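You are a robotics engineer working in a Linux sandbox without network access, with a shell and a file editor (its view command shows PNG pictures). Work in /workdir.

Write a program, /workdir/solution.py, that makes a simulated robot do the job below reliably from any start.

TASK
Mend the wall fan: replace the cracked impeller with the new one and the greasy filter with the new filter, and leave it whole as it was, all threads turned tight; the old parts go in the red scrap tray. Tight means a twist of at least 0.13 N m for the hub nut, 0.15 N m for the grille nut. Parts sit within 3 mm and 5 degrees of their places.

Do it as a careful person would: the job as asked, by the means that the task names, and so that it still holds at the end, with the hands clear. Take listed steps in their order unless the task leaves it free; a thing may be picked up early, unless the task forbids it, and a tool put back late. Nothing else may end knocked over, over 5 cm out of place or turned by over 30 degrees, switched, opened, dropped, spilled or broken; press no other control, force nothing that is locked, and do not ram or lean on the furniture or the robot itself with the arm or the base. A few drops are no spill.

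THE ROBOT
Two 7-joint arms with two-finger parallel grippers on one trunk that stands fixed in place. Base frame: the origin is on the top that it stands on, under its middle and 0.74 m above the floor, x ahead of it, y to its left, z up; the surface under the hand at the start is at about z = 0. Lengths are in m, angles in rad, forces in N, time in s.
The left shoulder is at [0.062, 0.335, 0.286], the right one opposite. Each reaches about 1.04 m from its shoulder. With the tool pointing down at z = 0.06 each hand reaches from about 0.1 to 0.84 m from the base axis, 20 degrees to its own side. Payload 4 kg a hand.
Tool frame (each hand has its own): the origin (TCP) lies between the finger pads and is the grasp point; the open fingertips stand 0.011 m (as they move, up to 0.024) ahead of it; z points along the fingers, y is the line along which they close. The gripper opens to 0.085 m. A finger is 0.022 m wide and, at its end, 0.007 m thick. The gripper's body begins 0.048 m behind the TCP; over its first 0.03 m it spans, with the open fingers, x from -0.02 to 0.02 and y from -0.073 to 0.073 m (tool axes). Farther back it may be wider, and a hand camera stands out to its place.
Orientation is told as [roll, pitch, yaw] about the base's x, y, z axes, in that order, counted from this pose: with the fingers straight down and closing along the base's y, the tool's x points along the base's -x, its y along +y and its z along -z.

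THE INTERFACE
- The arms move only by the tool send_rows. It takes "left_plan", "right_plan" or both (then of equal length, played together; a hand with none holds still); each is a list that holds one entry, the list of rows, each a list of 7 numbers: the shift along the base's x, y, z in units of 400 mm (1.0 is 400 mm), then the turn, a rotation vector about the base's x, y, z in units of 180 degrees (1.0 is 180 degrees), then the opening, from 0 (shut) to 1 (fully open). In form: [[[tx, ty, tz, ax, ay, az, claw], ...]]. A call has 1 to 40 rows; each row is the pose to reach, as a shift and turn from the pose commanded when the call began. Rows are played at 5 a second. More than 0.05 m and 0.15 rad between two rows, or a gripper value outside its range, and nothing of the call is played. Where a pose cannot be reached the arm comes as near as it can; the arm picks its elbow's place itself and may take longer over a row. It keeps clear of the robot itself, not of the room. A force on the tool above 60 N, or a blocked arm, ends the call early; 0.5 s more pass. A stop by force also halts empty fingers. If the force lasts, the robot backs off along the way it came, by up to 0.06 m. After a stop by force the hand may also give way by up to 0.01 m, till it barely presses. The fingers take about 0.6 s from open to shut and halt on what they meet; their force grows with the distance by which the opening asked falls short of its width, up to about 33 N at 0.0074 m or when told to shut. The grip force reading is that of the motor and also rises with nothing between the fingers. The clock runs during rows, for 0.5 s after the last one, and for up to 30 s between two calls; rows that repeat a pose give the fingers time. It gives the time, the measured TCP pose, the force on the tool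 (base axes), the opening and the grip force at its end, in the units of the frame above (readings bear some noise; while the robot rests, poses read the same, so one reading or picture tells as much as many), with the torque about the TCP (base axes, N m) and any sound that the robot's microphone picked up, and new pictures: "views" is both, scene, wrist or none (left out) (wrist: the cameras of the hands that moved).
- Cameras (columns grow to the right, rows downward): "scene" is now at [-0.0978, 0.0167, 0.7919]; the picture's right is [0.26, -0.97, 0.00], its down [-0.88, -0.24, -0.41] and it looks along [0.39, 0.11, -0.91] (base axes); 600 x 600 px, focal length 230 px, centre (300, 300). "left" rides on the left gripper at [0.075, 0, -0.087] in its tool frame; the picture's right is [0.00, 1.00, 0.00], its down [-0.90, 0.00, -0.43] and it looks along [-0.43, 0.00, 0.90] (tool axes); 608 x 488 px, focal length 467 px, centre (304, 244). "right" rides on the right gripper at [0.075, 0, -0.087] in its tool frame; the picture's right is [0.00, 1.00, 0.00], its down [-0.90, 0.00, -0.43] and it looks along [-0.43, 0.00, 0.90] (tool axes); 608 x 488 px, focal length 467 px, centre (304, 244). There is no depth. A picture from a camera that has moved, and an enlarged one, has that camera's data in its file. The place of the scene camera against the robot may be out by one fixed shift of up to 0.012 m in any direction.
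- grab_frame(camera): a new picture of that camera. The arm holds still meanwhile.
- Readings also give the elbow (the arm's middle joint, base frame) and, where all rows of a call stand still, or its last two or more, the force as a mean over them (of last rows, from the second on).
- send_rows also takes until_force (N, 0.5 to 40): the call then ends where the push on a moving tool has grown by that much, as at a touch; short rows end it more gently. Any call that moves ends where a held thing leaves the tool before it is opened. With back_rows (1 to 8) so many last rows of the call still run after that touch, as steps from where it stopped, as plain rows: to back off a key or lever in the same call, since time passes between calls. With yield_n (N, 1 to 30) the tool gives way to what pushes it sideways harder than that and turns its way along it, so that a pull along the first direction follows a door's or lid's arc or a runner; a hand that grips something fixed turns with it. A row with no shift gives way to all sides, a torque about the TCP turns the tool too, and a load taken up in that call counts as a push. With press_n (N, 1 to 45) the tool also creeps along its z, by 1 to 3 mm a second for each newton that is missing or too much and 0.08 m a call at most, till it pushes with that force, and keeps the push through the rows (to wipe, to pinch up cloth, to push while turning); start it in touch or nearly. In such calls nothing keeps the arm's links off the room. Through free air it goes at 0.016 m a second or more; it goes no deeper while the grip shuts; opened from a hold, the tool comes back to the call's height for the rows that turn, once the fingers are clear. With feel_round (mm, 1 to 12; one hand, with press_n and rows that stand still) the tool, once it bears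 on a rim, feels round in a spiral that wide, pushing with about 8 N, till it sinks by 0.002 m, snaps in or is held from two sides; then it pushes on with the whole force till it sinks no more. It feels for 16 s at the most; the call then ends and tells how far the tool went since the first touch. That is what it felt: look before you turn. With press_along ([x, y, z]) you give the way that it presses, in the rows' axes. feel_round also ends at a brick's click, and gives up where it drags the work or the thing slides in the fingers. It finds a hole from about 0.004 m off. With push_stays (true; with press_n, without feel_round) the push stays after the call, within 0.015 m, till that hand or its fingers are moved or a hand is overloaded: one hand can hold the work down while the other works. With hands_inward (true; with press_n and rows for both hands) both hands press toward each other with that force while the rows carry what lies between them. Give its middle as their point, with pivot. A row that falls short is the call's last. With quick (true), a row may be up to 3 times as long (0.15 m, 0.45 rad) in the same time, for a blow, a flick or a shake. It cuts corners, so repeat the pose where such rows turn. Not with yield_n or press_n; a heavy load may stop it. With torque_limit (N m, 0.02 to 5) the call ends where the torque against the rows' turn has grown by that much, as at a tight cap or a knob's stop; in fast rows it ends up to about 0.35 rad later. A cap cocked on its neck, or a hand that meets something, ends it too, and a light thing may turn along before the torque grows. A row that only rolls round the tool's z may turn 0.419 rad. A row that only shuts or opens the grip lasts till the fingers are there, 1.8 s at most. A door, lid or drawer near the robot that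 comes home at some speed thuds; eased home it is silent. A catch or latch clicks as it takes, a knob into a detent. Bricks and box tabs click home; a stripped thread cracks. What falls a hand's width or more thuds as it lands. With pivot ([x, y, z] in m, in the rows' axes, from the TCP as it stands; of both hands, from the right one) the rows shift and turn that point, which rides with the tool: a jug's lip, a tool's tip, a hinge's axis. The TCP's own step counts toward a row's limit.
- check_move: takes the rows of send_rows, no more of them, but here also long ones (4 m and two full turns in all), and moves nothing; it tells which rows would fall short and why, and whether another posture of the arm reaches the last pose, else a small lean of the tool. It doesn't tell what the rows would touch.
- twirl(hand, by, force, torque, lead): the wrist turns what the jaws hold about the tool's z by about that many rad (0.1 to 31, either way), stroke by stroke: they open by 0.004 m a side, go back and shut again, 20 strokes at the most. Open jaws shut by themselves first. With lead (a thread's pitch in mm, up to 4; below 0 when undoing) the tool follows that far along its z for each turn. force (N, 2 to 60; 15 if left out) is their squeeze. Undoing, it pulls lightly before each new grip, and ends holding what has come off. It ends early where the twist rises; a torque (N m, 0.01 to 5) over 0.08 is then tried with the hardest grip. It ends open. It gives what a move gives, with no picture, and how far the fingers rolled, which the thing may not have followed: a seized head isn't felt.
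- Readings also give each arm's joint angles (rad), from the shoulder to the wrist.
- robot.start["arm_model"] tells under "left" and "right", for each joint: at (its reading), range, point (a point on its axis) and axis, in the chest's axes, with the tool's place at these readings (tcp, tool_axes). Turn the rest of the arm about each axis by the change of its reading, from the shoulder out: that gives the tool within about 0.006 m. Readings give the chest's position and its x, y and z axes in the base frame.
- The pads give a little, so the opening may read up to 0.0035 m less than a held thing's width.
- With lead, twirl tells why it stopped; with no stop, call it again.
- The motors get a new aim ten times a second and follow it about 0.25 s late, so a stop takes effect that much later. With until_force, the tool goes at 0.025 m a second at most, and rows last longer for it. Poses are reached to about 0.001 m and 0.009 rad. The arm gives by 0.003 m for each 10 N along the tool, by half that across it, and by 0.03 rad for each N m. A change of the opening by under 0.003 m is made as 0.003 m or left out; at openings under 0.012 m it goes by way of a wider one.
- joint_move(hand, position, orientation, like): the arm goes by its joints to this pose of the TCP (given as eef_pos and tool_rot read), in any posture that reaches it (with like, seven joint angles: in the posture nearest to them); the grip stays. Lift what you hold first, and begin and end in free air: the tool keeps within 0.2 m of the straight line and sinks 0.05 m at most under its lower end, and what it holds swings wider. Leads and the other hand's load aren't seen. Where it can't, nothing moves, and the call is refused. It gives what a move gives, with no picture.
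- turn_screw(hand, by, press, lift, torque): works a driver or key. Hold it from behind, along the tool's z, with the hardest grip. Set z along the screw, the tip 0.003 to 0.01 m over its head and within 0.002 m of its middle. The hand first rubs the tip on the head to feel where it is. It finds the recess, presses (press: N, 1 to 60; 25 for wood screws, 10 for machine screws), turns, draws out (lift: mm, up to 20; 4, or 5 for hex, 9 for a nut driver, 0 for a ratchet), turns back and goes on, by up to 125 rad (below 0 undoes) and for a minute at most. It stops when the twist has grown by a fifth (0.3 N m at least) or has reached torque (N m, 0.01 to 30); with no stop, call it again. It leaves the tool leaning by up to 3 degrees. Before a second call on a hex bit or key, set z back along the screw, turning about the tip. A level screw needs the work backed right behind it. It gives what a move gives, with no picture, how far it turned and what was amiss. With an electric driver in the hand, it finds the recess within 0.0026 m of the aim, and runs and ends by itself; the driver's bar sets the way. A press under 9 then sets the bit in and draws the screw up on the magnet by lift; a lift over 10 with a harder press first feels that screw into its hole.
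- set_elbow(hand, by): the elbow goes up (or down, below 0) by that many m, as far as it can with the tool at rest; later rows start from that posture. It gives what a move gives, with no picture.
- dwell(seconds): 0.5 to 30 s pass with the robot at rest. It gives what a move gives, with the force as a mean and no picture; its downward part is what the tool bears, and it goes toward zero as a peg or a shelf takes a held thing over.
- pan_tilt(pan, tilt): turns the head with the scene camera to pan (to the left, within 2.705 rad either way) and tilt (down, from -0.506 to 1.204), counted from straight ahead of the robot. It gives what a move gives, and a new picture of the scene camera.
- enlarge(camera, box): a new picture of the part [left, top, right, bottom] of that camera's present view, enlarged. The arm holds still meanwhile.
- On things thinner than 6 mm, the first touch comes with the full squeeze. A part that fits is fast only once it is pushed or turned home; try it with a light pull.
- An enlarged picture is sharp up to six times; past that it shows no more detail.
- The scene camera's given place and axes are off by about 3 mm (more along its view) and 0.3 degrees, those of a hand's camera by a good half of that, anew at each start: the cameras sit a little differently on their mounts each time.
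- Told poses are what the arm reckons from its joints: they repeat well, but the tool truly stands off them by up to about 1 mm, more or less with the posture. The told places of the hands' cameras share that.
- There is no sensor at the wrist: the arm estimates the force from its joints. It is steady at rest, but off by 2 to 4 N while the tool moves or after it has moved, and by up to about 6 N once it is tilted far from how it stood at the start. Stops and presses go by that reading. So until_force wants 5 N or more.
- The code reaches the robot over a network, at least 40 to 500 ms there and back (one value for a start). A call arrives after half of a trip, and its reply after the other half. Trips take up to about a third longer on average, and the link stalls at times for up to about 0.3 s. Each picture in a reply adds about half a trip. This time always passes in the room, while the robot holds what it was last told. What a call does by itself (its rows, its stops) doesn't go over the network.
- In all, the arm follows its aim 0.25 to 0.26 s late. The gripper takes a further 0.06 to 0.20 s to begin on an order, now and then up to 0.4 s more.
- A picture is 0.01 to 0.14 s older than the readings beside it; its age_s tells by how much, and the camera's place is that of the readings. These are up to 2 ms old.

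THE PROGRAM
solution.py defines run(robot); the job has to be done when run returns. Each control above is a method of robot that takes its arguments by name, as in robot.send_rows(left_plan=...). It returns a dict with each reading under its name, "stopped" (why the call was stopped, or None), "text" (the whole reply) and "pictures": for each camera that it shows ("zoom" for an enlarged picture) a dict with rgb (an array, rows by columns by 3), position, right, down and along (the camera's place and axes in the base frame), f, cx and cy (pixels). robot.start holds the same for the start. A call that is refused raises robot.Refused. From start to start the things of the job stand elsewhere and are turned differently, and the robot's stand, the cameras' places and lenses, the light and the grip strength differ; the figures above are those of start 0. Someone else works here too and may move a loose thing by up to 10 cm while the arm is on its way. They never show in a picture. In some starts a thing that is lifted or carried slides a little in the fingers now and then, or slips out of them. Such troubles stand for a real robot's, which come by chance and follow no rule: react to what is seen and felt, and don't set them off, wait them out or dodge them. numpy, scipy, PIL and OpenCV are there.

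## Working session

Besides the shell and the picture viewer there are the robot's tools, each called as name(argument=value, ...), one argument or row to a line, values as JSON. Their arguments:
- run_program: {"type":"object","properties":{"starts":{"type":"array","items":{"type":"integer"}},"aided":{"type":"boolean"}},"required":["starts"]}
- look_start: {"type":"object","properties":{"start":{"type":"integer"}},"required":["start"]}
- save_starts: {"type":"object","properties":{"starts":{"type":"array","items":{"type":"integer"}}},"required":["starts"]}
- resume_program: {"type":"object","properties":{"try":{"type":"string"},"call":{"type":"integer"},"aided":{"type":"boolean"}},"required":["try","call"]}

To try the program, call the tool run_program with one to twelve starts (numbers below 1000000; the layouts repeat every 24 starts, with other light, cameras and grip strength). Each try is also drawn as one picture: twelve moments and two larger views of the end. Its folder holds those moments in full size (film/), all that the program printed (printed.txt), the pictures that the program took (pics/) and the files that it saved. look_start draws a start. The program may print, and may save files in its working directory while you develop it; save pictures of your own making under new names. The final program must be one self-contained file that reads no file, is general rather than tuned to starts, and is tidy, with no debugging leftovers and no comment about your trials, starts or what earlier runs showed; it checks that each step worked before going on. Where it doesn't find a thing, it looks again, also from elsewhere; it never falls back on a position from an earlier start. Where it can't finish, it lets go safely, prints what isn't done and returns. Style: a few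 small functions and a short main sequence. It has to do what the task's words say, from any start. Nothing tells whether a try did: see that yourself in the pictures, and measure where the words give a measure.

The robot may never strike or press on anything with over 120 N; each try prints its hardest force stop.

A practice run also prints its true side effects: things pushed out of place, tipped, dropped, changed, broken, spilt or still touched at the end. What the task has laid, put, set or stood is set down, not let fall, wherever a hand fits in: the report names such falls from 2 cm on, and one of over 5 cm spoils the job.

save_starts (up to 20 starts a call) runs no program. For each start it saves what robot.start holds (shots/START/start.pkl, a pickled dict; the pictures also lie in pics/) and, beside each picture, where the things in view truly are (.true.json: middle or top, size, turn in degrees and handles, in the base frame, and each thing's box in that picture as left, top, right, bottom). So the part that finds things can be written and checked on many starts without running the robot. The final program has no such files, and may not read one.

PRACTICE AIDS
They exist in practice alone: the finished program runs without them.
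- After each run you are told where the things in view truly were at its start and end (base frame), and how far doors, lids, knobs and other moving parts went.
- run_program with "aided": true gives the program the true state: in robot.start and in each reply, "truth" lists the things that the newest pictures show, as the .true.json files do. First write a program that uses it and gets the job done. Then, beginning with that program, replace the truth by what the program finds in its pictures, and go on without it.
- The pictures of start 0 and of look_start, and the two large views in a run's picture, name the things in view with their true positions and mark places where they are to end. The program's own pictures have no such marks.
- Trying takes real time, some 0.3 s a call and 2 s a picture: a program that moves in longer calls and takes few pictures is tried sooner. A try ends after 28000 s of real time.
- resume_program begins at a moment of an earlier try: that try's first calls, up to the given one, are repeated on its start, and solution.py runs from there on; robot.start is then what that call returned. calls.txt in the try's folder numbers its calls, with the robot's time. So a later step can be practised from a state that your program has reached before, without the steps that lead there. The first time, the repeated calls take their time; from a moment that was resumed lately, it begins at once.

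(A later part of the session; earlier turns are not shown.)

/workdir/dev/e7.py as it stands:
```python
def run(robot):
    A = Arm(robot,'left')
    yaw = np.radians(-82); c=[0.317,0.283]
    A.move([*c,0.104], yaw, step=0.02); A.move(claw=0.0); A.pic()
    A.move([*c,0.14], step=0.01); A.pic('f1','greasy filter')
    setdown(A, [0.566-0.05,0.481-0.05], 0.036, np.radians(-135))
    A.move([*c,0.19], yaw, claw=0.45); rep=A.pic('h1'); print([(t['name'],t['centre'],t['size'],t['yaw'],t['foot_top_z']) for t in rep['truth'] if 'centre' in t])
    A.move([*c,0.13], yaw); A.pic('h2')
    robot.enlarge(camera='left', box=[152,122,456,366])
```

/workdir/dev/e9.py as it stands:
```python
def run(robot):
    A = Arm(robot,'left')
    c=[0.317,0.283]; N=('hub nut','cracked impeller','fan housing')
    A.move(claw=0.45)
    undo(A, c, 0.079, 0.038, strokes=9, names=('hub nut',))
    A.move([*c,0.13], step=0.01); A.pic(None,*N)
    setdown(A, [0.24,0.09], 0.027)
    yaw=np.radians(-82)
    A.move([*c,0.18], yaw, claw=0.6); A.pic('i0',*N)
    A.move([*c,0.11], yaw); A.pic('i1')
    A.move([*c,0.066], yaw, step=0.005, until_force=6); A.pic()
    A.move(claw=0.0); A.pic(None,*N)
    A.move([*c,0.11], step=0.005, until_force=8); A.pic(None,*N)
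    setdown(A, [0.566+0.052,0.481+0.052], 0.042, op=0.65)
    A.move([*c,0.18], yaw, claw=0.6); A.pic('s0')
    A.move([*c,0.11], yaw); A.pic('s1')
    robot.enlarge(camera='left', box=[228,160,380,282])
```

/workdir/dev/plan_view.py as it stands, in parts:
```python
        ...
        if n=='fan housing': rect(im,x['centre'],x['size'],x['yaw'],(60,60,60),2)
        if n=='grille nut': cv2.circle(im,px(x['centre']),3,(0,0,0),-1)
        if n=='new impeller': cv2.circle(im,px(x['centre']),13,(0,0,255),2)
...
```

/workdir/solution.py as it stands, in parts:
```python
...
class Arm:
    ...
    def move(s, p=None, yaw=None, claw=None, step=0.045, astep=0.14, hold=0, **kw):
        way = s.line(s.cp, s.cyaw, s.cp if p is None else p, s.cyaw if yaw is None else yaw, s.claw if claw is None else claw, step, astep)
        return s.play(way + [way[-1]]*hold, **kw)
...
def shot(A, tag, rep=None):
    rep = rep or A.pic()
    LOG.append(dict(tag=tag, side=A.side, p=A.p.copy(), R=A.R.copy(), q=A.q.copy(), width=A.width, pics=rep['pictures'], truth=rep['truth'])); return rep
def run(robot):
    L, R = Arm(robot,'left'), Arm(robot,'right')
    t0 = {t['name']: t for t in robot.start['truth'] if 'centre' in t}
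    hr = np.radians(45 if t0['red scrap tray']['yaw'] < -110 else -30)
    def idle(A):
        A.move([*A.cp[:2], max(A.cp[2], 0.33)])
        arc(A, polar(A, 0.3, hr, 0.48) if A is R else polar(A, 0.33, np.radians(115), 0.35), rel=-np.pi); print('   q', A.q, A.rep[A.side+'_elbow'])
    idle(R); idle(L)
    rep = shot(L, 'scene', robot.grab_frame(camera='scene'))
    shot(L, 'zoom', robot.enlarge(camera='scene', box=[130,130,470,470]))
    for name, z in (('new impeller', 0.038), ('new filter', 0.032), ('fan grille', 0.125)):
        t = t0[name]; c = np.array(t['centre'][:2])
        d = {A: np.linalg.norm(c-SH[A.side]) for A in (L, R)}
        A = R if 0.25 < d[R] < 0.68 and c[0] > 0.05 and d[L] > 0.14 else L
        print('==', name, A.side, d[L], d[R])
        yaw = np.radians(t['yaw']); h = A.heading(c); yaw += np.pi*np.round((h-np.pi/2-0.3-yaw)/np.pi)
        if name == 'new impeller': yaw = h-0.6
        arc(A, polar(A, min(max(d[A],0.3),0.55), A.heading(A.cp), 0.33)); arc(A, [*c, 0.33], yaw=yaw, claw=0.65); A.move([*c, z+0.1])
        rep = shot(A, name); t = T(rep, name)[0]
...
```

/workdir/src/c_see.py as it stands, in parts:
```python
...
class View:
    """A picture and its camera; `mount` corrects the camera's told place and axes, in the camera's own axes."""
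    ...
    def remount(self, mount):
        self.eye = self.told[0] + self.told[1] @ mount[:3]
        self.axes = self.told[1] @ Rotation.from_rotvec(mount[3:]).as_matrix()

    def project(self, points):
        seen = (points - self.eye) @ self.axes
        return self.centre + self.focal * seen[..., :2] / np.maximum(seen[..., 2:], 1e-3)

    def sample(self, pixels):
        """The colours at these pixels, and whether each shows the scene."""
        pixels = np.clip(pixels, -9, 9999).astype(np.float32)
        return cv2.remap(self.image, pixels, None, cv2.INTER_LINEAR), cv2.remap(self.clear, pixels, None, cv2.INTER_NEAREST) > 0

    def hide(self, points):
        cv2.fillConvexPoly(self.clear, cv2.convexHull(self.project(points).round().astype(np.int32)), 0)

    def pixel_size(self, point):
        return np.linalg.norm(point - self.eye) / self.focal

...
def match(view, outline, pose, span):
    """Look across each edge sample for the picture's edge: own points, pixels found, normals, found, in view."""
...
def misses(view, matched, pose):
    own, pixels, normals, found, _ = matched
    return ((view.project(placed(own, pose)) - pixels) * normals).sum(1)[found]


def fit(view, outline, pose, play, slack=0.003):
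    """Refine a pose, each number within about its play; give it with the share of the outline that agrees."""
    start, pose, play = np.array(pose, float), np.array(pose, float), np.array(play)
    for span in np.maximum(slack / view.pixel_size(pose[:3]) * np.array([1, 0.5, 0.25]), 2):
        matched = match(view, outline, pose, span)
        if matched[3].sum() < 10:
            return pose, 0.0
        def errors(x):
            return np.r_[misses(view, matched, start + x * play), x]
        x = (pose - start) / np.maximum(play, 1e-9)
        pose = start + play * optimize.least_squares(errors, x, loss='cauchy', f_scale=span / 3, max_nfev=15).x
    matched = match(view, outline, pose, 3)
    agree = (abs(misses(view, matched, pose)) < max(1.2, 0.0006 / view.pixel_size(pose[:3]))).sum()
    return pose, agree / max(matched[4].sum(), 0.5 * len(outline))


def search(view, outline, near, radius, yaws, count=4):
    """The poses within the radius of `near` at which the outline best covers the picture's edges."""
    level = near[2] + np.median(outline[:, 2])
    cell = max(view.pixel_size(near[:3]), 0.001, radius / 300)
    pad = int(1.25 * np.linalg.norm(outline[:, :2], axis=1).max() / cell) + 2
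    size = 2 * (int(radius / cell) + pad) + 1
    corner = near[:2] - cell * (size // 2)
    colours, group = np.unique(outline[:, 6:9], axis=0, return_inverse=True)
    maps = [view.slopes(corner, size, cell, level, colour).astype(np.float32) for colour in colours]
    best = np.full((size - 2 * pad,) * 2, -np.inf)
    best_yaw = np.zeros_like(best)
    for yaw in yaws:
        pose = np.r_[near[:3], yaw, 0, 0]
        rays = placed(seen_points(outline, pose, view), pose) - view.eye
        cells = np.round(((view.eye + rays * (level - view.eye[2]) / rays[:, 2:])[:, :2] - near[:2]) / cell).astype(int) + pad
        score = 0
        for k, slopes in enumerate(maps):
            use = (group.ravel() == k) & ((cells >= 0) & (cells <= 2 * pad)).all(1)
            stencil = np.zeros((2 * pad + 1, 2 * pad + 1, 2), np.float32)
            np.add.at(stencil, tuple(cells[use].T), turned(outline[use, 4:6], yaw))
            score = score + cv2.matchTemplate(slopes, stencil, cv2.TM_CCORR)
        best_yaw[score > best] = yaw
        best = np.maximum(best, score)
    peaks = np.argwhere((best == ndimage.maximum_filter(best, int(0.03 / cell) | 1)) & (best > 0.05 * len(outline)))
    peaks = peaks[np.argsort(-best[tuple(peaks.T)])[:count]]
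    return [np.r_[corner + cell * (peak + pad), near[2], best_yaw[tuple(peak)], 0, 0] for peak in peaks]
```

```bash
cd /workdir; cat > src/a_head.py <<'EOF'
"""Mend the wall fan: take it apart, scrap the old filter and impeller, fit the new ones, close it again.

The left arm does the work while the right one is held up out of its way. Every part is found by fitting its
outline to the pictures, and every step is checked and, if need be, done again. Lengths are in m, angles in rad.
A pose is [x, y, z, yaw, pitch, roll]: of a thing's foot, or of the point where a hand's pads pinch.
"""
from dataclasses import dataclass

import cv2
import numpy as np
from scipy import ndimage, optimize
from scipy.spatial.transform import Rotation

PI = np.pi
UP = np.array([0, 0, 1, 0, 0, 0])
YAW = np.array([0, 0, 0, 1, 0, 0])


class Trouble(Exception):
    """A step did not go as it should."""


def wrap(angle, period=2 * PI):
    return (angle + period / 2) % period - period / 2


def turned(xy, angle):
    """The points xy turned by the angle about the vertical."""
    x, y = np.moveaxis(np.asarray(xy, float), -1, 0)
    return np.stack([x * np.cos(angle) - y * np.sin(angle), x * np.sin(angle) + y * np.cos(angle)], -1)


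def attitude(pose):
    return Rotation.from_euler('ZYX', pose[..., 3:6])


def placed(points, pose):
    """Points that ride with a pose (or with each of many poses), in the base frame."""
    return np.asarray(points, float) @ attitude(pose).as_matrix().swapaxes(-1, -2) + pose[..., None, :3]


def carried(pose, before, after):
    """Where a pose ends up if it is fixed to another that goes from `before` to `after`."""
    turn = attitude(after) * attitude(before).inv()
    angles = (turn * attitude(pose)).as_euler('ZYX')
    yaw = pose[3] + after[3] - before[3]
    return np.r_[after[:3] + turn.apply(pose[:3] - before[:3]), yaw + wrap(angles[0] - yaw), angles[1:]]


def level(xy, z=0.0, yaw=0.0):
    return np.array([xy[0], xy[1], z, yaw, 0, 0])


def apart(a, b):
    """The distance between two places as seen from above."""
    return np.linalg.norm(a[..., :2] - b[..., :2], axis=-1)

EOF
cat > src/b_parts.py <<'EOF'

# ---------------------------------------------------------------- the things and what they look like

# Weights of red, green and blue under which a thing stands out from what lies beside it.
LIGHT, PALE, BLUE, RED, OLIVE, WOOD = np.array(
    [[.33, .33, .33], [-.6, 0, 1], [-.7, 0, .7], [1, -1.3, 0], [-1.6, 3, -1.4], [-.3, 1, -.7]])
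STUDS = 0.074


def edges(corners, colour, top, bottom=None, step=0.005):
    """Samples [x, y, top, bottom, outward normal, colour] along a line that has that colour on its left.

    Where its side faces the camera, an edge is seen at the height `bottom`, else at `top`.
    """
    corners, rows = np.c_[corners, np.broadcast_to(top, len(corners))], []
    for a, b in zip(corners, corners[1:]):
        count = int(np.ceil(apart(a, b) / step))
        for x, y, z in a + (b - a) * (np.arange(count)[:, None] + 0.5) / count:
            rows.append([x, y, z, z if bottom is None else bottom, *turned((b - a)[:2] / apart(a, b), -PI / 2), *colour])
    return np.array(rows)


def box(half_x, half_y, y=0.0):
    return np.array([(1, -1), (1, 1), (-1, 1), (-1, -1), (1, -1)]) * (half_x, half_y) + (0, y)


def ring(radius):
    return turned([radius * 1.005, 0], np.linspace(0, 2 * PI, 33))


def grille_outline(top):
    slots = [(side * (a + b) / 2, (b - a) / 2) for a, b in ((.0195, .0255), (.0325, .0395), (.0465, .0535), (.0605, .066))
             for side in (-1, 1)]
    sides = [edges(box(0.064, half, y), -LIGHT, top, step=0.008) for y, half in slots]
    ends = [edges([(x, y - x / 40), (x, y + x / 40)], -LIGHT, top, step=0.001) for y, _ in slots for x in (-0.064, 0.064)]
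    return np.vstack([edges(box(0.085, 0.085), PALE, top, 0), *sides, *ends])


def filter_outline():
    pads = [edges(box(0.055, 0.026, y), LIGHT, 0.006) for y in (-0.029, 0.029)]
    return np.vstack([edges(box(0.062, 0.062), -LIGHT, 0.006, 0), *pads])


def impeller_outline(colour):
    blade = np.array([(.0229, -.0087, .0072), (.0449, -.0153, .0048), (.0498, -.0122, .0059), (.0517, -.0006, .0101),
                      (.0499, .0097, .0132), (.0453, .0126, .0136), (.0228, .0077, .0118)])
    blades = [edges(turned(blade[:, :2], k * 2 * PI / 7), colour, blade[:, 2] + 0.001) for k in range(7)]
    return np.vstack([edges(ring(0.0043), -LIGHT, 0.0245), *blades])


CLOSED_FAN = grille_outline(0.099)
OPEN_FAN = np.vstack([edges(box(0.085, 0.085), PALE, 0.079, 0), edges(box(0.064, 0.064), -LIGHT, 0.079)])


@dataclass(eq=False)
class Thing:
    """Something on the table. Its footprint is a box with these half sizes, widened all round by the radius."""
    name: str
    half: tuple
    radius: float
    height: float
    outline: np.ndarray = None
    period: float = PI          # turned by this it looks the same; 0 if it is round
    pinch: float = 0.0          # how far over its foot the pads hold it
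    width: float = 0.0          # how wide it is there
    seat: tuple = None          # its place in the fan: how far along the line of the studs, and how high
    pitch: float = 0.0          # of its thread
    travel: float = 0.0         # how far it goes down its thread
    ramp: float = 1e-6          # how far behind its front it reaches its height
    fitted: bool = False
    pose: np.ndarray = None

    def own(self, xy):
        return turned(xy[..., :2] - self.pose[:2], -self.pose[3])

    def distance(self, xy):
        return np.linalg.norm(np.maximum(abs(self.own(xy)) - self.half, 0), axis=-1) - self.radius

    def holds(self, xy, margin=0.0):
        return (abs(self.own(xy)) <= np.array(self.half) - margin).all(-1)

    def top_at(self, xy, margin):
        share = np.clip((self.own(xy)[..., 0] + self.half[0] + self.radius + margin) / self.ramp, 0, 1)
        return np.where(self.distance(xy) < margin, self.pose[2] + self.height * share, -np.inf)

    def footprint(self, z=0.0, margin=0.0):
        """Own points all over its footprint."""
        if self.radius:
            xy = np.vstack([ring(self.radius + margin)[::3], (0, 0)])
        else:
            xy = np.stack(np.meshgrid(*[np.linspace(-h - margin, h + margin, 5) for h in self.half]), -1).reshape(-1, 2)
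        return np.c_[xy, np.full(len(xy), z)]


def make_filter(name, fitted):
    return Thing(name, (0.062, 0.062), 0, 0.021, filter_outline(), PI, 0.012, 0.012, (0, 0.072), fitted=fitted)


def make_impeller(name, colour, fitted):
    return Thing(name, (0, 0), 0.052, 0.024, impeller_outline(colour), 2 * PI / 7, 0.018, 0.040, (0, 0.028), fitted=fitted)


def make_nut(name, colour, width, height, seat, pitch, travel):
    outline = edges(ring(width / 2), colour, height, 0)
    return Thing(name, (0, 0), width / 2, height, outline, 0, 0.0065, width, seat, pitch, travel, fitted=True)


def make_leaflet():
    corners = [(0.051, 0.21), (-0.0965, 0.21), (-0.0965, -0.21), (0.051, -0.21), (0.051, 0.21)]
    outline = edges(corners, PALE, [0.265, 0, 0, 0.265, 0.265], step=0.008)
    return Thing('leaflet', (0.0965, 0.21), 0, 0.265, outline, 2 * PI, ramp=0.147)

EOF
python - <<'EOF'
s=open('/workdir/src/c_see.py').read()
s=s.replace('''def search(view, outline, near, radius, yaws, count=4):
    """The poses within the radius of `near` at which the outline best covers the picture's edges."""
    level = near[2] + np.median(outline[:, 2])
    cell = max(view.pixel_size(near[:3]), 0.001, radius / 300)
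    pad = int(1.25 * np.linalg.norm(outline[:, :2], axis=1).max() / cell) + 2
''','''def search(view, outline, near, radius, period):
    """The poses within the radius of `near` at which the outline covers the picture's edges, the best first."""
    outline = outline[outline[:, 2] < 0.12]
    height, extent = near[2] + np.median(outline[:, 2]), np.linalg.norm(outline[:, :2], axis=1).max()
    cell = max(view.pixel_size(near[:3]), 0.001, extent / 45, radius / 300)
    yaws = near[3] + wrap(np.arange(0, period, 2.2 * cell / extent), period) if period else near[3:4]
    pad = int(1.3 * extent / cell) + 2
''').replace("corner, size, cell, level, colour","corner, size, cell, height, colour").replace("rays * (level - view.eye[2])","rays * (height - view.eye[2])")
s=s.replace("peaks[np.argsort(-best[tuple(peaks.T)])[:count]]","peaks[np.argsort(-best[tuple(peaks.T)])]")
s=s.replace("pose = np.r_[near[:3], yaw, 0, 0]","pose = level(near, near[2], yaw)")
s=s.replace("[np.r_[corner + cell * (peak + pad), near[2], best_yaw[tuple(peak)], 0, 0] for peak in peaks]","[level(corner + cell * (peak + pad), near[2], best_yaw[tuple(peak)]) for peak in peaks]")
s=s.replace("0.5 * len(outline))","0.35 * len(outline))")
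s+='''
def find_mount(views, outline, poses):
    """The correction of a hand camera under which all its views put one thing at one place; also that place."""
    matches = [match(view, outline, pose, 3) for view, pose in zip(views, poses)]
    start, play = level(poses[0], 0, poses[0][3]), np.array([.01, .01, 0, .05, 0, 0, .0025, .0025, .004, .004, .004, .004])

    def errors(x):
        for view in views:
            view.remount((x * play)[6:])
        return np.concatenate([x] + [3 * misses(view, matched, start + (x * play)[:6]) / np.sqrt(matched[3].sum())
                                     for view, matched in zip(views, matches)])
    best = optimize.least_squares(errors, np.zeros(12), loss='soft_l1', f_scale=0.5).x * play
    return best[6:], start + best[:6]


def find_table(view, inside):
    """The table top: the rectangle round these points along whose sides the wood ends most clearly."""
    cell, count = 0.005, 440
    corner = inside.mean(0) - cell * count / 2
    slopes = view.slopes(corner, count, cell, 0.0, WOOD).reshape(-1, 2)
    cells = (cell * (np.indices((count, count)).reshape(2, -1).T - count / 2))[np.linalg.norm(slopes, axis=1) > 0.3]
    slopes = slopes[np.linalg.norm(slopes, axis=1) > 0.3]
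    found = []
    for yaw in np.arange(0, PI / 2, 0.01):
        sides = []
        for normal in turned([1, 0], yaw + np.arange(4) * PI / 2):
            line = np.bincount(np.clip(cells @ normal / cell, 0, count).astype(int), slopes @ normal, count + 1)
            line[:int(((inside - inside.mean(0)) @ normal).max() / cell)] = 0
            sides.append((line.max(), line.argmax() * cell))
        found.append((sum(score for score, _ in sides), yaw, np.array([reach for _, reach in sides])))
    _, yaw, reach = max(found, key=lambda one: one[0])
    middle = inside.mean(0) + turned((reach[:2] - reach[2:]) / 2, yaw)
    return Thing('table', tuple((reach[:2] + reach[2:]) / 2), 0, 0, pose=level(middle, 0, yaw))

'''
open('/workdir/src/c_see.py','w').write(s)
EOF
cat > src/d_arm.py <<'EOF'

# ---------------------------------------------------------------- the arms

TCP, WRIST = [(0, 0, 0.02)], [(0, 0, 0.3295)]   # over the pinch
FOLDED, STRETCHED = 0.253, 0.725                # limits for the distance from shoulder to wrist
TURN_LOW, TURN_HIGH = -5.4, -0.9                # limits for the hand's yaw, counted from the arm's heading


def mirrored(rows):
    return np.array([(sx * x, sy * y, z) for x, y, z in rows for sx in (-1, 1) for sy in (-1, 1)])


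def hand_shape(opening):
    """Own points on the outside of a hand: fingers, body and camera."""
    y = opening / 2
    gripper = [(.011, y + .008, -.0045), (.015, y + .02, .03), (.02, .073, .068), (.02, .035, .068), (.04, .04, .11), (.05, .05, .2)]
    return np.vstack([mirrored(gripper), mirrored([(.022, .025, .085)]) - (0.08, 0, 0)])


def finger_shapes(opening):
    """Sets of own points whose hulls cover the fingers as the hand's camera sees them."""
    y = opening / 2
    pad = [(x, y + dy, z) for x in (-.013, .013) for dy in (-.002, .010) for z in (-.006, .045)]
    link = [(x, dy, z) for x in (-.017, .017) for dy, z in ((y + .004, .018), (y + .02, .022), (y - .002, .06), (.075, .055), (.075, .07))]
    return [np.array(shape) * (1, side, 1) for shape in (pad, link) for side in (-1, 1)]


class Arm:
    def __init__(self, robot, side):
        self.robot, self.side = robot, side
        self.shoulder = np.array(robot.start['arm_model'][side]['point'][1]) + robot.start['chest position']
        self.read(robot.start)
        self.opening = self.width

    def read(self, reply):
        roll, pitch, yaw = reply[self.side + '_tool_rot']
        pose = np.r_[reply[self.side + '_eef_pos'], yaw, pitch, roll]
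        pose[:3] = placed(np.negative(TCP), pose)[0]
        about = self.heading(pose) - PI + reply[self.side + '_joint angles'][6] * (1 if self.side == 'right' else -1)
        pose[3] = about + wrap(yaw - about)
        self.pose, self.width, self.elbow = pose, reply[self.side + '_width'], np.array(reply[self.side + '_elbow'])
        return reply['stopped']

    def heading(self, pose):
        return np.arctan2(pose[..., 1] - self.shoulder[1], pose[..., 0] - self.shoulder[0])

    def polar(self, pose):
        """A hand's pose as [radius, heading, z, yaw from the heading, pitch, roll] about the shoulder."""
        return np.r_[apart(pose, self.shoulder), self.heading(pose), pose[2], pose[3] - self.heading(pose), pose[4:]]

    def cartesian(self, polar):
        pose = np.array(polar, float)
        pose[..., 3] += pose[..., 1]
        pose[..., :2] = self.shoulder[:2] + turned(pose[..., :2] * (1, 0), pose[..., 1])
        return pose

    def wrist(self, poses):
        """The wrist's place from the shoulder at each of these poses."""
        return placed(WRIST, poses)[..., 0, :] - self.shoulder

    def reaches(self, poses):
        span = np.linalg.norm(self.wrist(poses), axis=-1)
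        return (span > FOLDED - 1e-6) & (span < STRETCHED)

    def play(self, poses, openings=None, **stops):
        """Go through these poses; tell whether one of the stops asked for ended the move."""
        openings = np.broadcast_to(self.opening if openings is None else openings, len(poses))
        for k in range(0, len(poses), 40):
            rows = [[*(placed(TCP, pose) - placed(TCP, self.pose))[0] / 0.4,
                     *(attitude(pose) * attitude(self.pose).inv()).as_rotvec() / PI, min(opening / 0.085, 1)]
                    for pose, opening in zip(poses[k:k + 40], openings[k:k + 40])]
            stopped = self.read(self.robot.send_rows(**{self.side + '_plan': [np.array(rows).tolist()]}, **stops))
            self.opening, last = openings[k:k + 40][-1], poses[k:k + 40][-1]
            if stopped and (not stops or 'left the tool' in stopped):
                raise Trouble(stopped)
            if stopped:
                return True
            if np.linalg.norm(self.pose[:3] - last[:3]) > 0.012 or abs(wrap(self.pose[3:] - last[3:])).max() > 0.1:
                raise Trouble('the arm fell short of a pose')
        return False

    def follow(self, corners, step=0.04, opening=None, **stops):
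        """Go along straight lines through these poses, by no more than `step` a row."""
        corners = np.vstack([self.pose, corners])
        moves = np.diff(corners, axis=0)
        rows = np.maximum(np.linalg.norm(moves[:, :3], axis=1) / step, np.linalg.norm(moves[:, 3:], axis=1) / 0.13)
        rows = np.r_[0, np.cumsum(rows + 1e-6)]
        at = np.linspace(0, rows[-1], int(np.ceil(rows[-1])) + 1)[1:]
        return self.play(np.array([np.interp(at, rows, column) for column in corners.T]).T, opening, **stops)

    def grip(self, opening):
        self.play([self.pose], opening)

    def lower(self, goal, beyond=0.0):
        """Go straight down to the goal and so far beyond it, until something is met; give the height over the goal."""
        self.follow([goal + UP * (self.pose[2] - goal[2])])
        heights = np.arange(self.pose[2] - goal[2], 0.008 if beyond else 0, -0.005)[1:]
        heights = np.r_[heights, np.arange(min(0.008, self.pose[2] - goal[2]), -beyond, -0.002) if beyond else [], -beyond]
        self.play([goal + UP * height for height in heights], until_force=7)
        return self.pose[2] - goal[2]

    def twirl(self, **how):
        """Turn what the fingers hold; give why it ended, and how far the fingers rolled."""
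        reply = self.robot.twirl(hand=self.side, **how)
        stopped = self.read(reply) or ''
        self.opening = 0.0 if 'still held' in stopped else self.width
        return stopped, abs(reply['fingers rolled'])

    def raise_high(self):
        """Lift the hand over everything, keeping the arm in the upright plane in which it stands."""
        heading, start = self.heading(self.pose), self.pose
        corners = []
        for radius, z, tip in ((apart(start, self.shoulder), 0.42, 0), (0.46, 0.6, 0.5), (0.5, 0.78, 1.15)):
            angles = (Rotation.from_rotvec([*turned([0, -tip], heading), 0]) * attitude(start)).as_euler('ZYX')
            corners.append(np.r_[self.cartesian([radius, heading, z, 0, 0, 0])[:3], start[3] + wrap(angles[0] - start[3]), angles[1:]])
        self.follow(corners)

EOF
cat > src/e_bench.py <<'EOF'

# ---------------------------------------------------------------- what is where

FLAT = np.array([0.01, 0.01, 0.001, 0.1, 0, 0])         # play in the pose of a thing that lies level
LOOSE = np.array([0.01, 0.01, 0.004, 0.1, 0.05, 0.05])  # and of one that may not
GOOD = 0.7                                              # share of an outline that must agree with a picture


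class Bench:
    """The robot, and what it knows of the table and the things on it."""

    def __init__(self, robot):
        self.robot, self.arm, self.other_arm = robot, Arm(robot, 'left'), Arm(robot, 'right')
        self.fan = Thing('fan', (0.085, 0.085), 0, 0.115, CLOSED_FAN, PI, 0.105, 0.018)
        self.grille = Thing('grille', (0.085, 0.085), 0, 0.036, grille_outline(0.02), PI, 0.026, 0.018, (0, 0.079), fitted=True)
        self.nuts = [make_nut('grille nut', -LIGHT, 0.027, 0.016, (x, 0.099), 0.001, 0.0061) for x in (-STUDS, STUDS)]
        self.hub_nut = make_nut('hub nut', RED, 0.026, 0.018, (0, 0.052), 0.00125, 0.0068)
        self.old_filter, self.new_filter = make_filter('greasy filter', True), make_filter('new filter', False)
        self.old_impeller = make_impeller('cracked impeller', OLIVE, True)
        self.new_impeller = make_impeller('new impeller', BLUE, False)
        self.tray = Thing('scrap tray', (0.14, 0.08), 0, 0.025, edges(box(0.139, 0.079), RED, 0.023))
        self.leaflet = make_leaflet()
        self.things = [self.fan, self.grille, *self.nuts, self.hub_nut, self.old_filter, self.new_filter,
                       self.old_impeller, self.new_impeller, self.tray, self.leaflet]
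        self.fixtures = [Thing('arm', (0, 0), 0.055, 9, pose=level(arm.shoulder)) for arm in (self.arm, self.other_arm)]
        self.fixtures += [Thing('pole', (0.045, 0), 0.04, 9, pose=level((-0.025, 0))),
                          Thing('foot of the pole', (0, 0), 0.053, 0.1, pose=level((0, 0)))]
        self.table = self.bare = self.home = self.held = self.hold = None
        self.mount = np.zeros(6)

    def seat_of(self, part):
        return level(self.fan.pose[:2] + turned([part.seat[0], 0], self.fan.pose[3]), part.seat[1], self.fan.pose[3])

    def set_pose(self, thing, pose):
        thing.pose = pose
        if thing is self.fan:
            for part in self.things:
                if part.fitted:
                    part.pose = self.seat_of(part)

    def set_fitted(self, part, fitted):
        part.fitted = fitted
        self.fan.outline = CLOSED_FAN if self.grille.fitted else OPEN_FAN

    def in_hand(self):
        """Where the held part is now."""
        return carried(self.hold[0], self.hold[1], self.arm.pose)

    def obstacles(self, *skip):
        return [thing for thing in self.things + self.fixtures
                if thing.pose is not None and not thing.fitted and thing is not self.held and thing not in skip]

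    def support(self, pose):
        """What lies under a part at this pose, other than the table."""
        return [thing for thing in (self.fan, self.tray) if thing.pose is not None and thing.holds(pose)]

    def rise_needed(self, poses, points, margin, *skip):
        """How far each pose must rise for the points that ride with it to clear all things by the margin."""
        points = placed(points, poses)
        top = np.max([thing.top_at(points, margin) for thing in self.obstacles(*skip)], axis=0)
        return (top + margin - points[..., 2]).max(-1)

    def look(self):
        """A view from the working hand, without its fingers."""
        view = View(self.robot.grab_frame(camera=self.arm.side)['pictures'][self.arm.side], self.mount)
        for shape in finger_shapes(self.arm.width):
            view.hide(placed(shape, self.arm.pose))
        return view

    def overview(self, picture):
        """A view from the head, without the robot itself."""
        view, cube = View(picture), mirrored([(1, 1, -1), (1, 1, 1)])
        for arm in (self.arm, self.other_arm):
            view.hide(np.vstack([arm.shoulder * (1, 1, 0.15) + 0.042 * cube, arm.shoulder + 0.05 * cube]))
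            view.hide(np.vstack([arm.shoulder + 0.045 * cube, arm.elbow + 0.045 * cube]))
        view.hide(np.vstack([(0.02, 0, 0.1) + 0.03 * cube, (-0.09, 0, 0.1) + 0.03 * cube, (-0.05, 0, 0.6) + 0.03 * cube]))
        return view

    def could_lie(self, thing, pose):
        """Whether there is something to bear the thing at this pose, and no other thing is there."""
        if pose[2] > 0.02:
            return self.fan.holds(pose) and not any(
                nut is not thing and nut.fitted and apart(nut.pose, pose) < 0.02 for nut in self.nuts)
        on_table = self.table is None or self.table.holds(pose)
        return on_table and all(other.distance(pose) > 0 for other in self.obstacles(thing, self.tray))

    def spot(self, view, thing, near, radius, play=FLAT):
        """The thing's pose in this view, if it lies within the radius of that one."""
        guesses = [pose for pose in search(view, thing.outline, near, radius, thing.period) if self.could_lie(thing, pose)]
        fits = [fit(view, thing.outline, pose, play * (1, 1, 1, *[thing.period > 0] * 3), thing.height / 25 + 0.003)
                for pose in guesses[:4 if radius > 0.03 else 1]]
        pose, share = max(fits, key=lambda one: one[1], default=(None, 0))
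        return pose if share > GOOD else None

    def see(self, view, thing, near, radius):
        """Note where the thing lies if this view shows it, be it on the table or on the fan."""
        if thing.fitted:
            self.see(view, self.fan, level(near, 0, self.fan.pose[3]), radius + abs(thing.seat[0]))
            tries = [(thing.pose, 0.006)]
        else:
            tries = [(level(near, 0.004 * (self.tray in self.support(near) and thing is not self.tray), near[3]), radius)]
            if thing.seat and self.fan.pose is not None and apart(self.fan.pose, near) < radius + 0.1:
                tops = (0.099,) if self.grille.fitted else (0.079, 0.052, thing.seat[1])
                tries += [(level(self.fan.pose, z, near[3]), 0.085) for z in tops]
        for guess, within in tries:
            pose = self.spot(view, thing, guess, within, FLAT if thing.fitted else FLAT + UP * 0.002)
            if pose is not None:
                self.set_pose(thing, pose)
                return True
        return False

    def note_table(self, view):
        """Find the table's edges and its bare wood. Beyond the edges ahead of the robot there may be a wall."""
        things = [thing for thing in self.things if thing.pose is not None and not thing.fitted]
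        self.table = find_table(view, np.vstack([placed(thing.footprint(margin=-0.015), thing.pose)[:, :2] for thing in things]))
        for k in range(4):
            yaw = self.table.pose[3] + k * PI / 2
            if np.cos(yaw) > 0.3:
                middle = self.table.pose[:2] + turned([self.table.half[k % 2] + 1, 0], yaw)
                self.fixtures.append(Thing('wall', (1, 3), 0, 9, pose=level(middle, 0, yaw)))
        red, green, blue = np.moveaxis(cv2.GaussianBlur(view.image, (0, 0), 1.5), -1, 0)
        tone = np.dstack([(green - blue) / np.maximum(red - blue, 0.01), red - blue]).astype(np.float32)
        pixels = view.project(placed(self.table.footprint(margin=-0.1), self.table.pose)).astype(np.float32)
        hue, depth = np.median(cv2.remap(tone, pixels[None], None, cv2.INTER_NEAREST)[0], axis=0)
        view.clear[:] = (abs(tone[..., 0] - hue) < 0.13) & (tone[..., 1] > 0.35 * depth)
        for thing in things:
            corners = np.vstack([thing.footprint(z, 0.02) for z in (0, thing.height)])
            cv2.fillConvexPoly(view.clear, cv2.convexHull(view.project(placed(corners, thing.pose)).astype(np.int32)), 1)
        self.bare = view

    def room_at(self, part, poses):
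        """How far the part would be from other things at each pose; below 0 where the table has no bare place for it."""
        points = placed(part.footprint(), poses)
        room = np.min([thing.distance(points).min(-1) for thing in self.obstacles(part)], axis=0)
        bare = self.bare.sample(self.bare.project(points * (1, 1, 0)))[1] & self.table.holds(points, 0.03)
        return np.where(bare.all(-1), room, -1)

EOF
cat > src/f_plan.py <<'EOF'

# ---------------------------------------------------------------- planning

LEANS = [0] + [sign * lean for lean in np.arange(0.08, 0.6, 0.08) for sign in (-1, 1)]
HOVER = 0.09


def table_grid(bench, step, yaws):
    """Level poses all over that part of the table which the arm reaches well."""
    xy = bench.arm.shoulder[:2] + step * (np.indices((int(1.2 / step),) * 2).reshape(2, -1).T - int(0.6 / step))
    xy = xy[bench.table.holds(xy, 0.05) & (abs(apart(xy, bench.arm.shoulder) - 0.425) < 0.165)]
    return np.vstack([np.c_[xy, np.tile([0, yaw, 0, 0], (len(xy), 1))] for yaw in yaws])


def free_spots(bench, part, near):
    """Places to set a part down, the best first: close to `near`, with room round them, away from the table's edge."""
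    poses = table_grid(bench, 0.02, [0] if part.radius else bench.table.pose[3] + np.arange(4) * PI / 2)
    room = bench.room_at(part, poses)
    cost = apart(poses, near) + 3 * np.maximum(0.06 - room, 0) + 0.15 * ~bench.table.holds(poses, 0.12)
    return list(poses[room > 0.02][np.argsort(cost[room > 0.02])][:200])


def work_places(bench):
    """Poses for the fan at which the hand can turn all the way round on each of its threads, the nearest first."""
    fan, circle = bench.fan, np.vstack([placed(hand_shape(0.04), YAW * yaw) for yaw in np.arange(8) * PI / 4])
    poses = np.vstack([fan.pose * (1, 1, 0, 1, 0, 0), table_grid(bench, 0.015, fan.pose[3] + np.arange(-6, 7) * PI / 12)])
    sites = placed([(0, 0, 0.058), (-STUDS, 0, 0.105), (STUDS, 0, 0.105)], poses)
    fine = (apart(sites, bench.arm.shoulder) > (0.26, 0.245, 0.245)).all(1) & (apart(sites, np.zeros(2)) > 0.19).all(1)
    poses, sites = poses[fine], sites[fine]
    room, shift = bench.room_at(fan, poses), apart(poses, fan.pose) + 0.05 * abs(poses[:, 3] - fan.pose[3])
    for k in np.argsort(shift + 2 * np.maximum(0.035 - room, 0) * (shift > 0)):
        hands = np.c_[sites[k], np.zeros((3, 3))]
        if (room[k] > 0.015 or shift[k] == 0) and (bench.rise_needed(hands, circle, 0.015, fan) < 0).all():
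            yield poses[k]


def hand_for(bench, part, pose, lean, across):
    """The best hand pose that holds the part at this pose, and its cost. `across` is the hand's yaw on a handle."""
    arm, heading = bench.arm, bench.arm.heading(pose)
    turns = np.linspace(TURN_LOW, TURN_HIGH, 15) if part.radius else np.array([(pose[3] + across - heading) % (2 * PI) - 2 * PI])
    hands = np.array([[*pose[:2], pose[2] + part.pinch + 0.01 * abs(lean), heading + turn, lean, 0] for turn in turns])
    shape, skip = hand_shape(part.width + 0.02), (part, *bench.support(pose))
    fine = (turns > TURN_LOW - 0.2) & (turns < TURN_HIGH + 0.2) & arm.reaches(hands) & arm.reaches(hands + UP * HOVER)
    fine &= bench.rise_needed(hands, shape, 0.006, *skip) < 0
    cost = 0.1 * abs(turns + PI) + 0.1 * abs(turns - arm.polar(arm.pose)[3]) + 3 * abs(lean) + np.where(fine, 0, np.inf)
    cost += sum(0.4 * (bench.rise_needed(hands, shape, margin, *skip) > 0) for margin in (0.015, 0.03))
    return hands[cost.argmin()], cost.min()


def plan_grip(bench, part, targets, leans=LEANS):
    """A hand pose in which to take the part so that it can be set down level at one of the targets, or None."""
    grips = [(*hand_for(bench, part, part.pose, lean, across), lean, across)
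             for lean in leans for across in ([0] if part.radius else [0, PI])]
    plans = []
    for hand, cost, lean, across in sorted(grips, key=lambda grip: grip[1]):
        if cost < min([total for total, _ in plans], default=np.inf):
            ends = (hand_for(bench, part, target, lean, across)[1] + 0.01 * k for k, target in enumerate(targets))
            plans.append((cost + next((end for end in ends if end < np.inf), np.inf), hand))
    total, hand = min(plans, key=lambda plan: plan[0], default=(np.inf, None))
    return hand if total < np.inf else None


def route(bench, goal, points):
    """A way to a hand pose, round the shoulder, as short and as low as the things on the table allow."""
    arm, share = bench.arm, np.linspace(0, 1, 61)
    start, end = arm.polar(arm.pose), arm.polar(goal)
    for margin in (0.025, 0.012, 0.002):
        ways = []
        for bulge, pace in [(b, p) for b in (0, -0.05, 0.05, -0.1, 0.1, -0.17, 0.17, -0.25, 0.25) for p in (1, 0.4, 2.5)]:
            way = start + (end - start) * share[:, None]
            way[:, 0] = np.maximum(way[:, 0] + bulge * np.minimum(1, 4 * np.minimum(share, 1 - share)), 0.1)
            way[:, 3] = start[3] + (end[3] - start[3]) * share ** pace
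            way = arm.cartesian(way)
            way[:, 2] = np.minimum(start[2], end[2])
            wrist = arm.wrist(way)
            folded = np.sqrt(np.maximum(FOLDED ** 2 - (wrist[:, :2] ** 2).sum(1), 0)) - wrist[:, 2]
            z = way[:, 2] + np.max([bench.rise_needed(way, points, margin), folded, 0 * share], axis=0)
            z = np.where(apart(way[:, None], way[None]) < 0.03, z, 0).max(1)
            way[:, 2] = np.minimum(np.maximum.accumulate(z), np.maximum.accumulate(z[::-1])[::-1])
            way[:, 2] = np.maximum(way[:, 2], np.interp(share, [0, 0.15, 0.85, 1], [start[2], 0, 0, end[2]]))
            if way[:, 2].max() < 0.36 and arm.reaches(way[1:-1]).all():
                ways.append((np.linalg.norm(np.diff(way[:, :3], axis=0), axis=1).sum() + way[:, 2].max() + 0.01 * (pace != 1), way))
        if ways:
            return min(ways, key=lambda one: one[0])[1]
    raise Trouble('there is no clear way for the hand')

EOF
cat > src/g_handle.py <<'EOF'

# ---------------------------------------------------------------- moving, looking and handling

def travel(bench, goal, opening=None):
    """Take the hand, and what it holds, to the goal or as low over it as is clear."""
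    arm = bench.arm
    points = hand_shape(max(arm.width, opening or 0))
    if bench.held:
        load = placed(bench.held.footprint(), bench.in_hand())
        points = np.vstack([points, attitude(arm.pose).inv().apply(load - arm.pose[:3])])
    way = route(bench, goal, points)
    if way[0, 2] > arm.pose[2] + 0.004:
        arm.follow([arm.pose + UP * (way[0, 2] - arm.pose[2])], 0.03)
    arm.follow(way[1:], 0.03 if bench.held else 0.04, opening)


def hover(bench, place, z, turn=-PI):
    """Bring the empty hand to where its camera looks down on a place."""
    arm = bench.arm
    polar = np.r_[np.clip(apart(place, arm.shoulder), 0.22, 0.6), arm.heading(place), z, turn, 0, 0]
    for _ in range(8):
        goal = arm.cartesian(polar)
        goal[:2] -= turned([0.02, 0], goal[3])
        if bench.rise_needed(goal, hand_shape(0.07), 0.025) < 0.33 - z:
            break
        polar[0] += 0.04 * np.sign(0.3 - polar[0])
    travel(bench, goal, 0.07)


def stand_aside(bench):
    """Swing the working arm out of the head's view."""
    goal = bench.arm.cartesian([0.33, 2.1, 0.33, -PI, 0, 0])
    bench.arm.follow([bench.arm.pose + UP * max(0.33 - bench.arm.pose[2], 0)] if bench.table is None else [bench.arm.pose])
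    travel(bench, goal)


def lookouts(bench, near):
    """Ever wider views, each with the place and the radius to search: from here, from higher up, then from all over."""
    yield bench.look(), near, 0.12
    ring_round = [bench.arm.cartesian([radius, heading, 0, 0, 0, 0]) for radius in (0.3, 0.55) for heading in np.arange(-2.4, 1.7, 0.5)]
    places = [place for place in sorted(ring_round, key=lambda place: apart(place, near)) if bench.table.holds(place)]
    for place, turn in [(near, -2.0), (near, -4.6)] + [(place, -PI) for place in places]:
        try:
            hover(bench, place, 0.26, turn)
        except Trouble:
            continue
        yield bench.look(), level(place, 0, near[3]), 0.25


def find(bench, thing):
    for view, near, radius in lookouts(bench, thing.pose):
        if bench.see(view, thing, near, radius):
            return
    raise Trouble(f'the {thing.name} is nowhere to be seen')


def approach(bench, part, plan):
    """Bring the open fingers round a part, following it if it is moved. `plan` gives the hand's pose on it."""
    arm, opening = bench.arm, part.width + (0.013 if part.radius else 0.024)
    for _ in range(6):
        above = plan() + UP * HOVER
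        if arm.reaches(above - np.r_[turned([0.02, 0], above[3]), 0, 0, 0, 0]) and not above[4]:
            above[:2] -= turned([0.02, 0], above[3])
        travel(bench, above, opening + 0.02)
        find(bench, part)
        hand = plan()
        if apart(hand, arm.pose) > 0.04 or abs(hand - arm.pose)[3:].max() > 0.35 or arm.pose[2] > above[2] + 0.1:
            continue
        arm.follow([hand + UP * (arm.pose[2] - hand[2])], opening=opening)
        if arm.lower(hand) < 0.003:
            pose = bench.spot(bench.look(), part, part.pose, 0.005)
            if pose is not None and apart(pose, hand) < (0.0035 if bench.mount.any() else 0.006):
                bench.set_pose(part, pose)
                return
        arm.follow([arm.pose + UP * (above[2] - arm.pose[2])])
    raise Trouble(f'the fingers did not get round the {part.name}')


def take_hold(bench, part):
    """Shut the fingers on the part between them and note how it lies in them."""
    arm = bench.arm
    arm.grip(0)
    if abs(arm.width - part.width + 0.001) > 0.004:
        raise Trouble(f'the fingers did not shut on the {part.name}')
    pose = level(arm.pose, arm.pose[2] - part.pinch - 0.01 * abs(arm.pose[4]), part.pose[3])
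    bench.held, bench.hold = part, (pose, arm.pose)
    if part.seat:
        bench.set_fitted(part, False)
    measure_hold(bench, bench.look())


def measure_hold(bench, view):
    """See how the held part lies in the fingers."""
    part, guess = bench.held, bench.in_hand()
    play = LOOSE if part.period else LOOSE * (1, 1, 0.2, 0, 0, 0)
    starts = [guess] + search(view, part.outline, guess, 0.012, part.period if part.radius else 0)[:1]
    pose, share = max((fit(view, part.outline, start, play) for start in starts), key=lambda one: one[1])
    if share > GOOD - 0.15:
        bench.hold = pose, bench.arm.pose


def pick(bench, part, targets, leans=LEANS):
    """Take a part in such a way that it can go to one of the poses that `targets` gives."""
    def plan():
        hand = plan_grip(bench, part, targets(), leans)
        if hand is None:
            raise Trouble(f'there is no way to grip the {part.name}')
        return hand
    approach(bench, part, plan)
    take_hold(bench, part)
    lift(bench)


def lift(bench):
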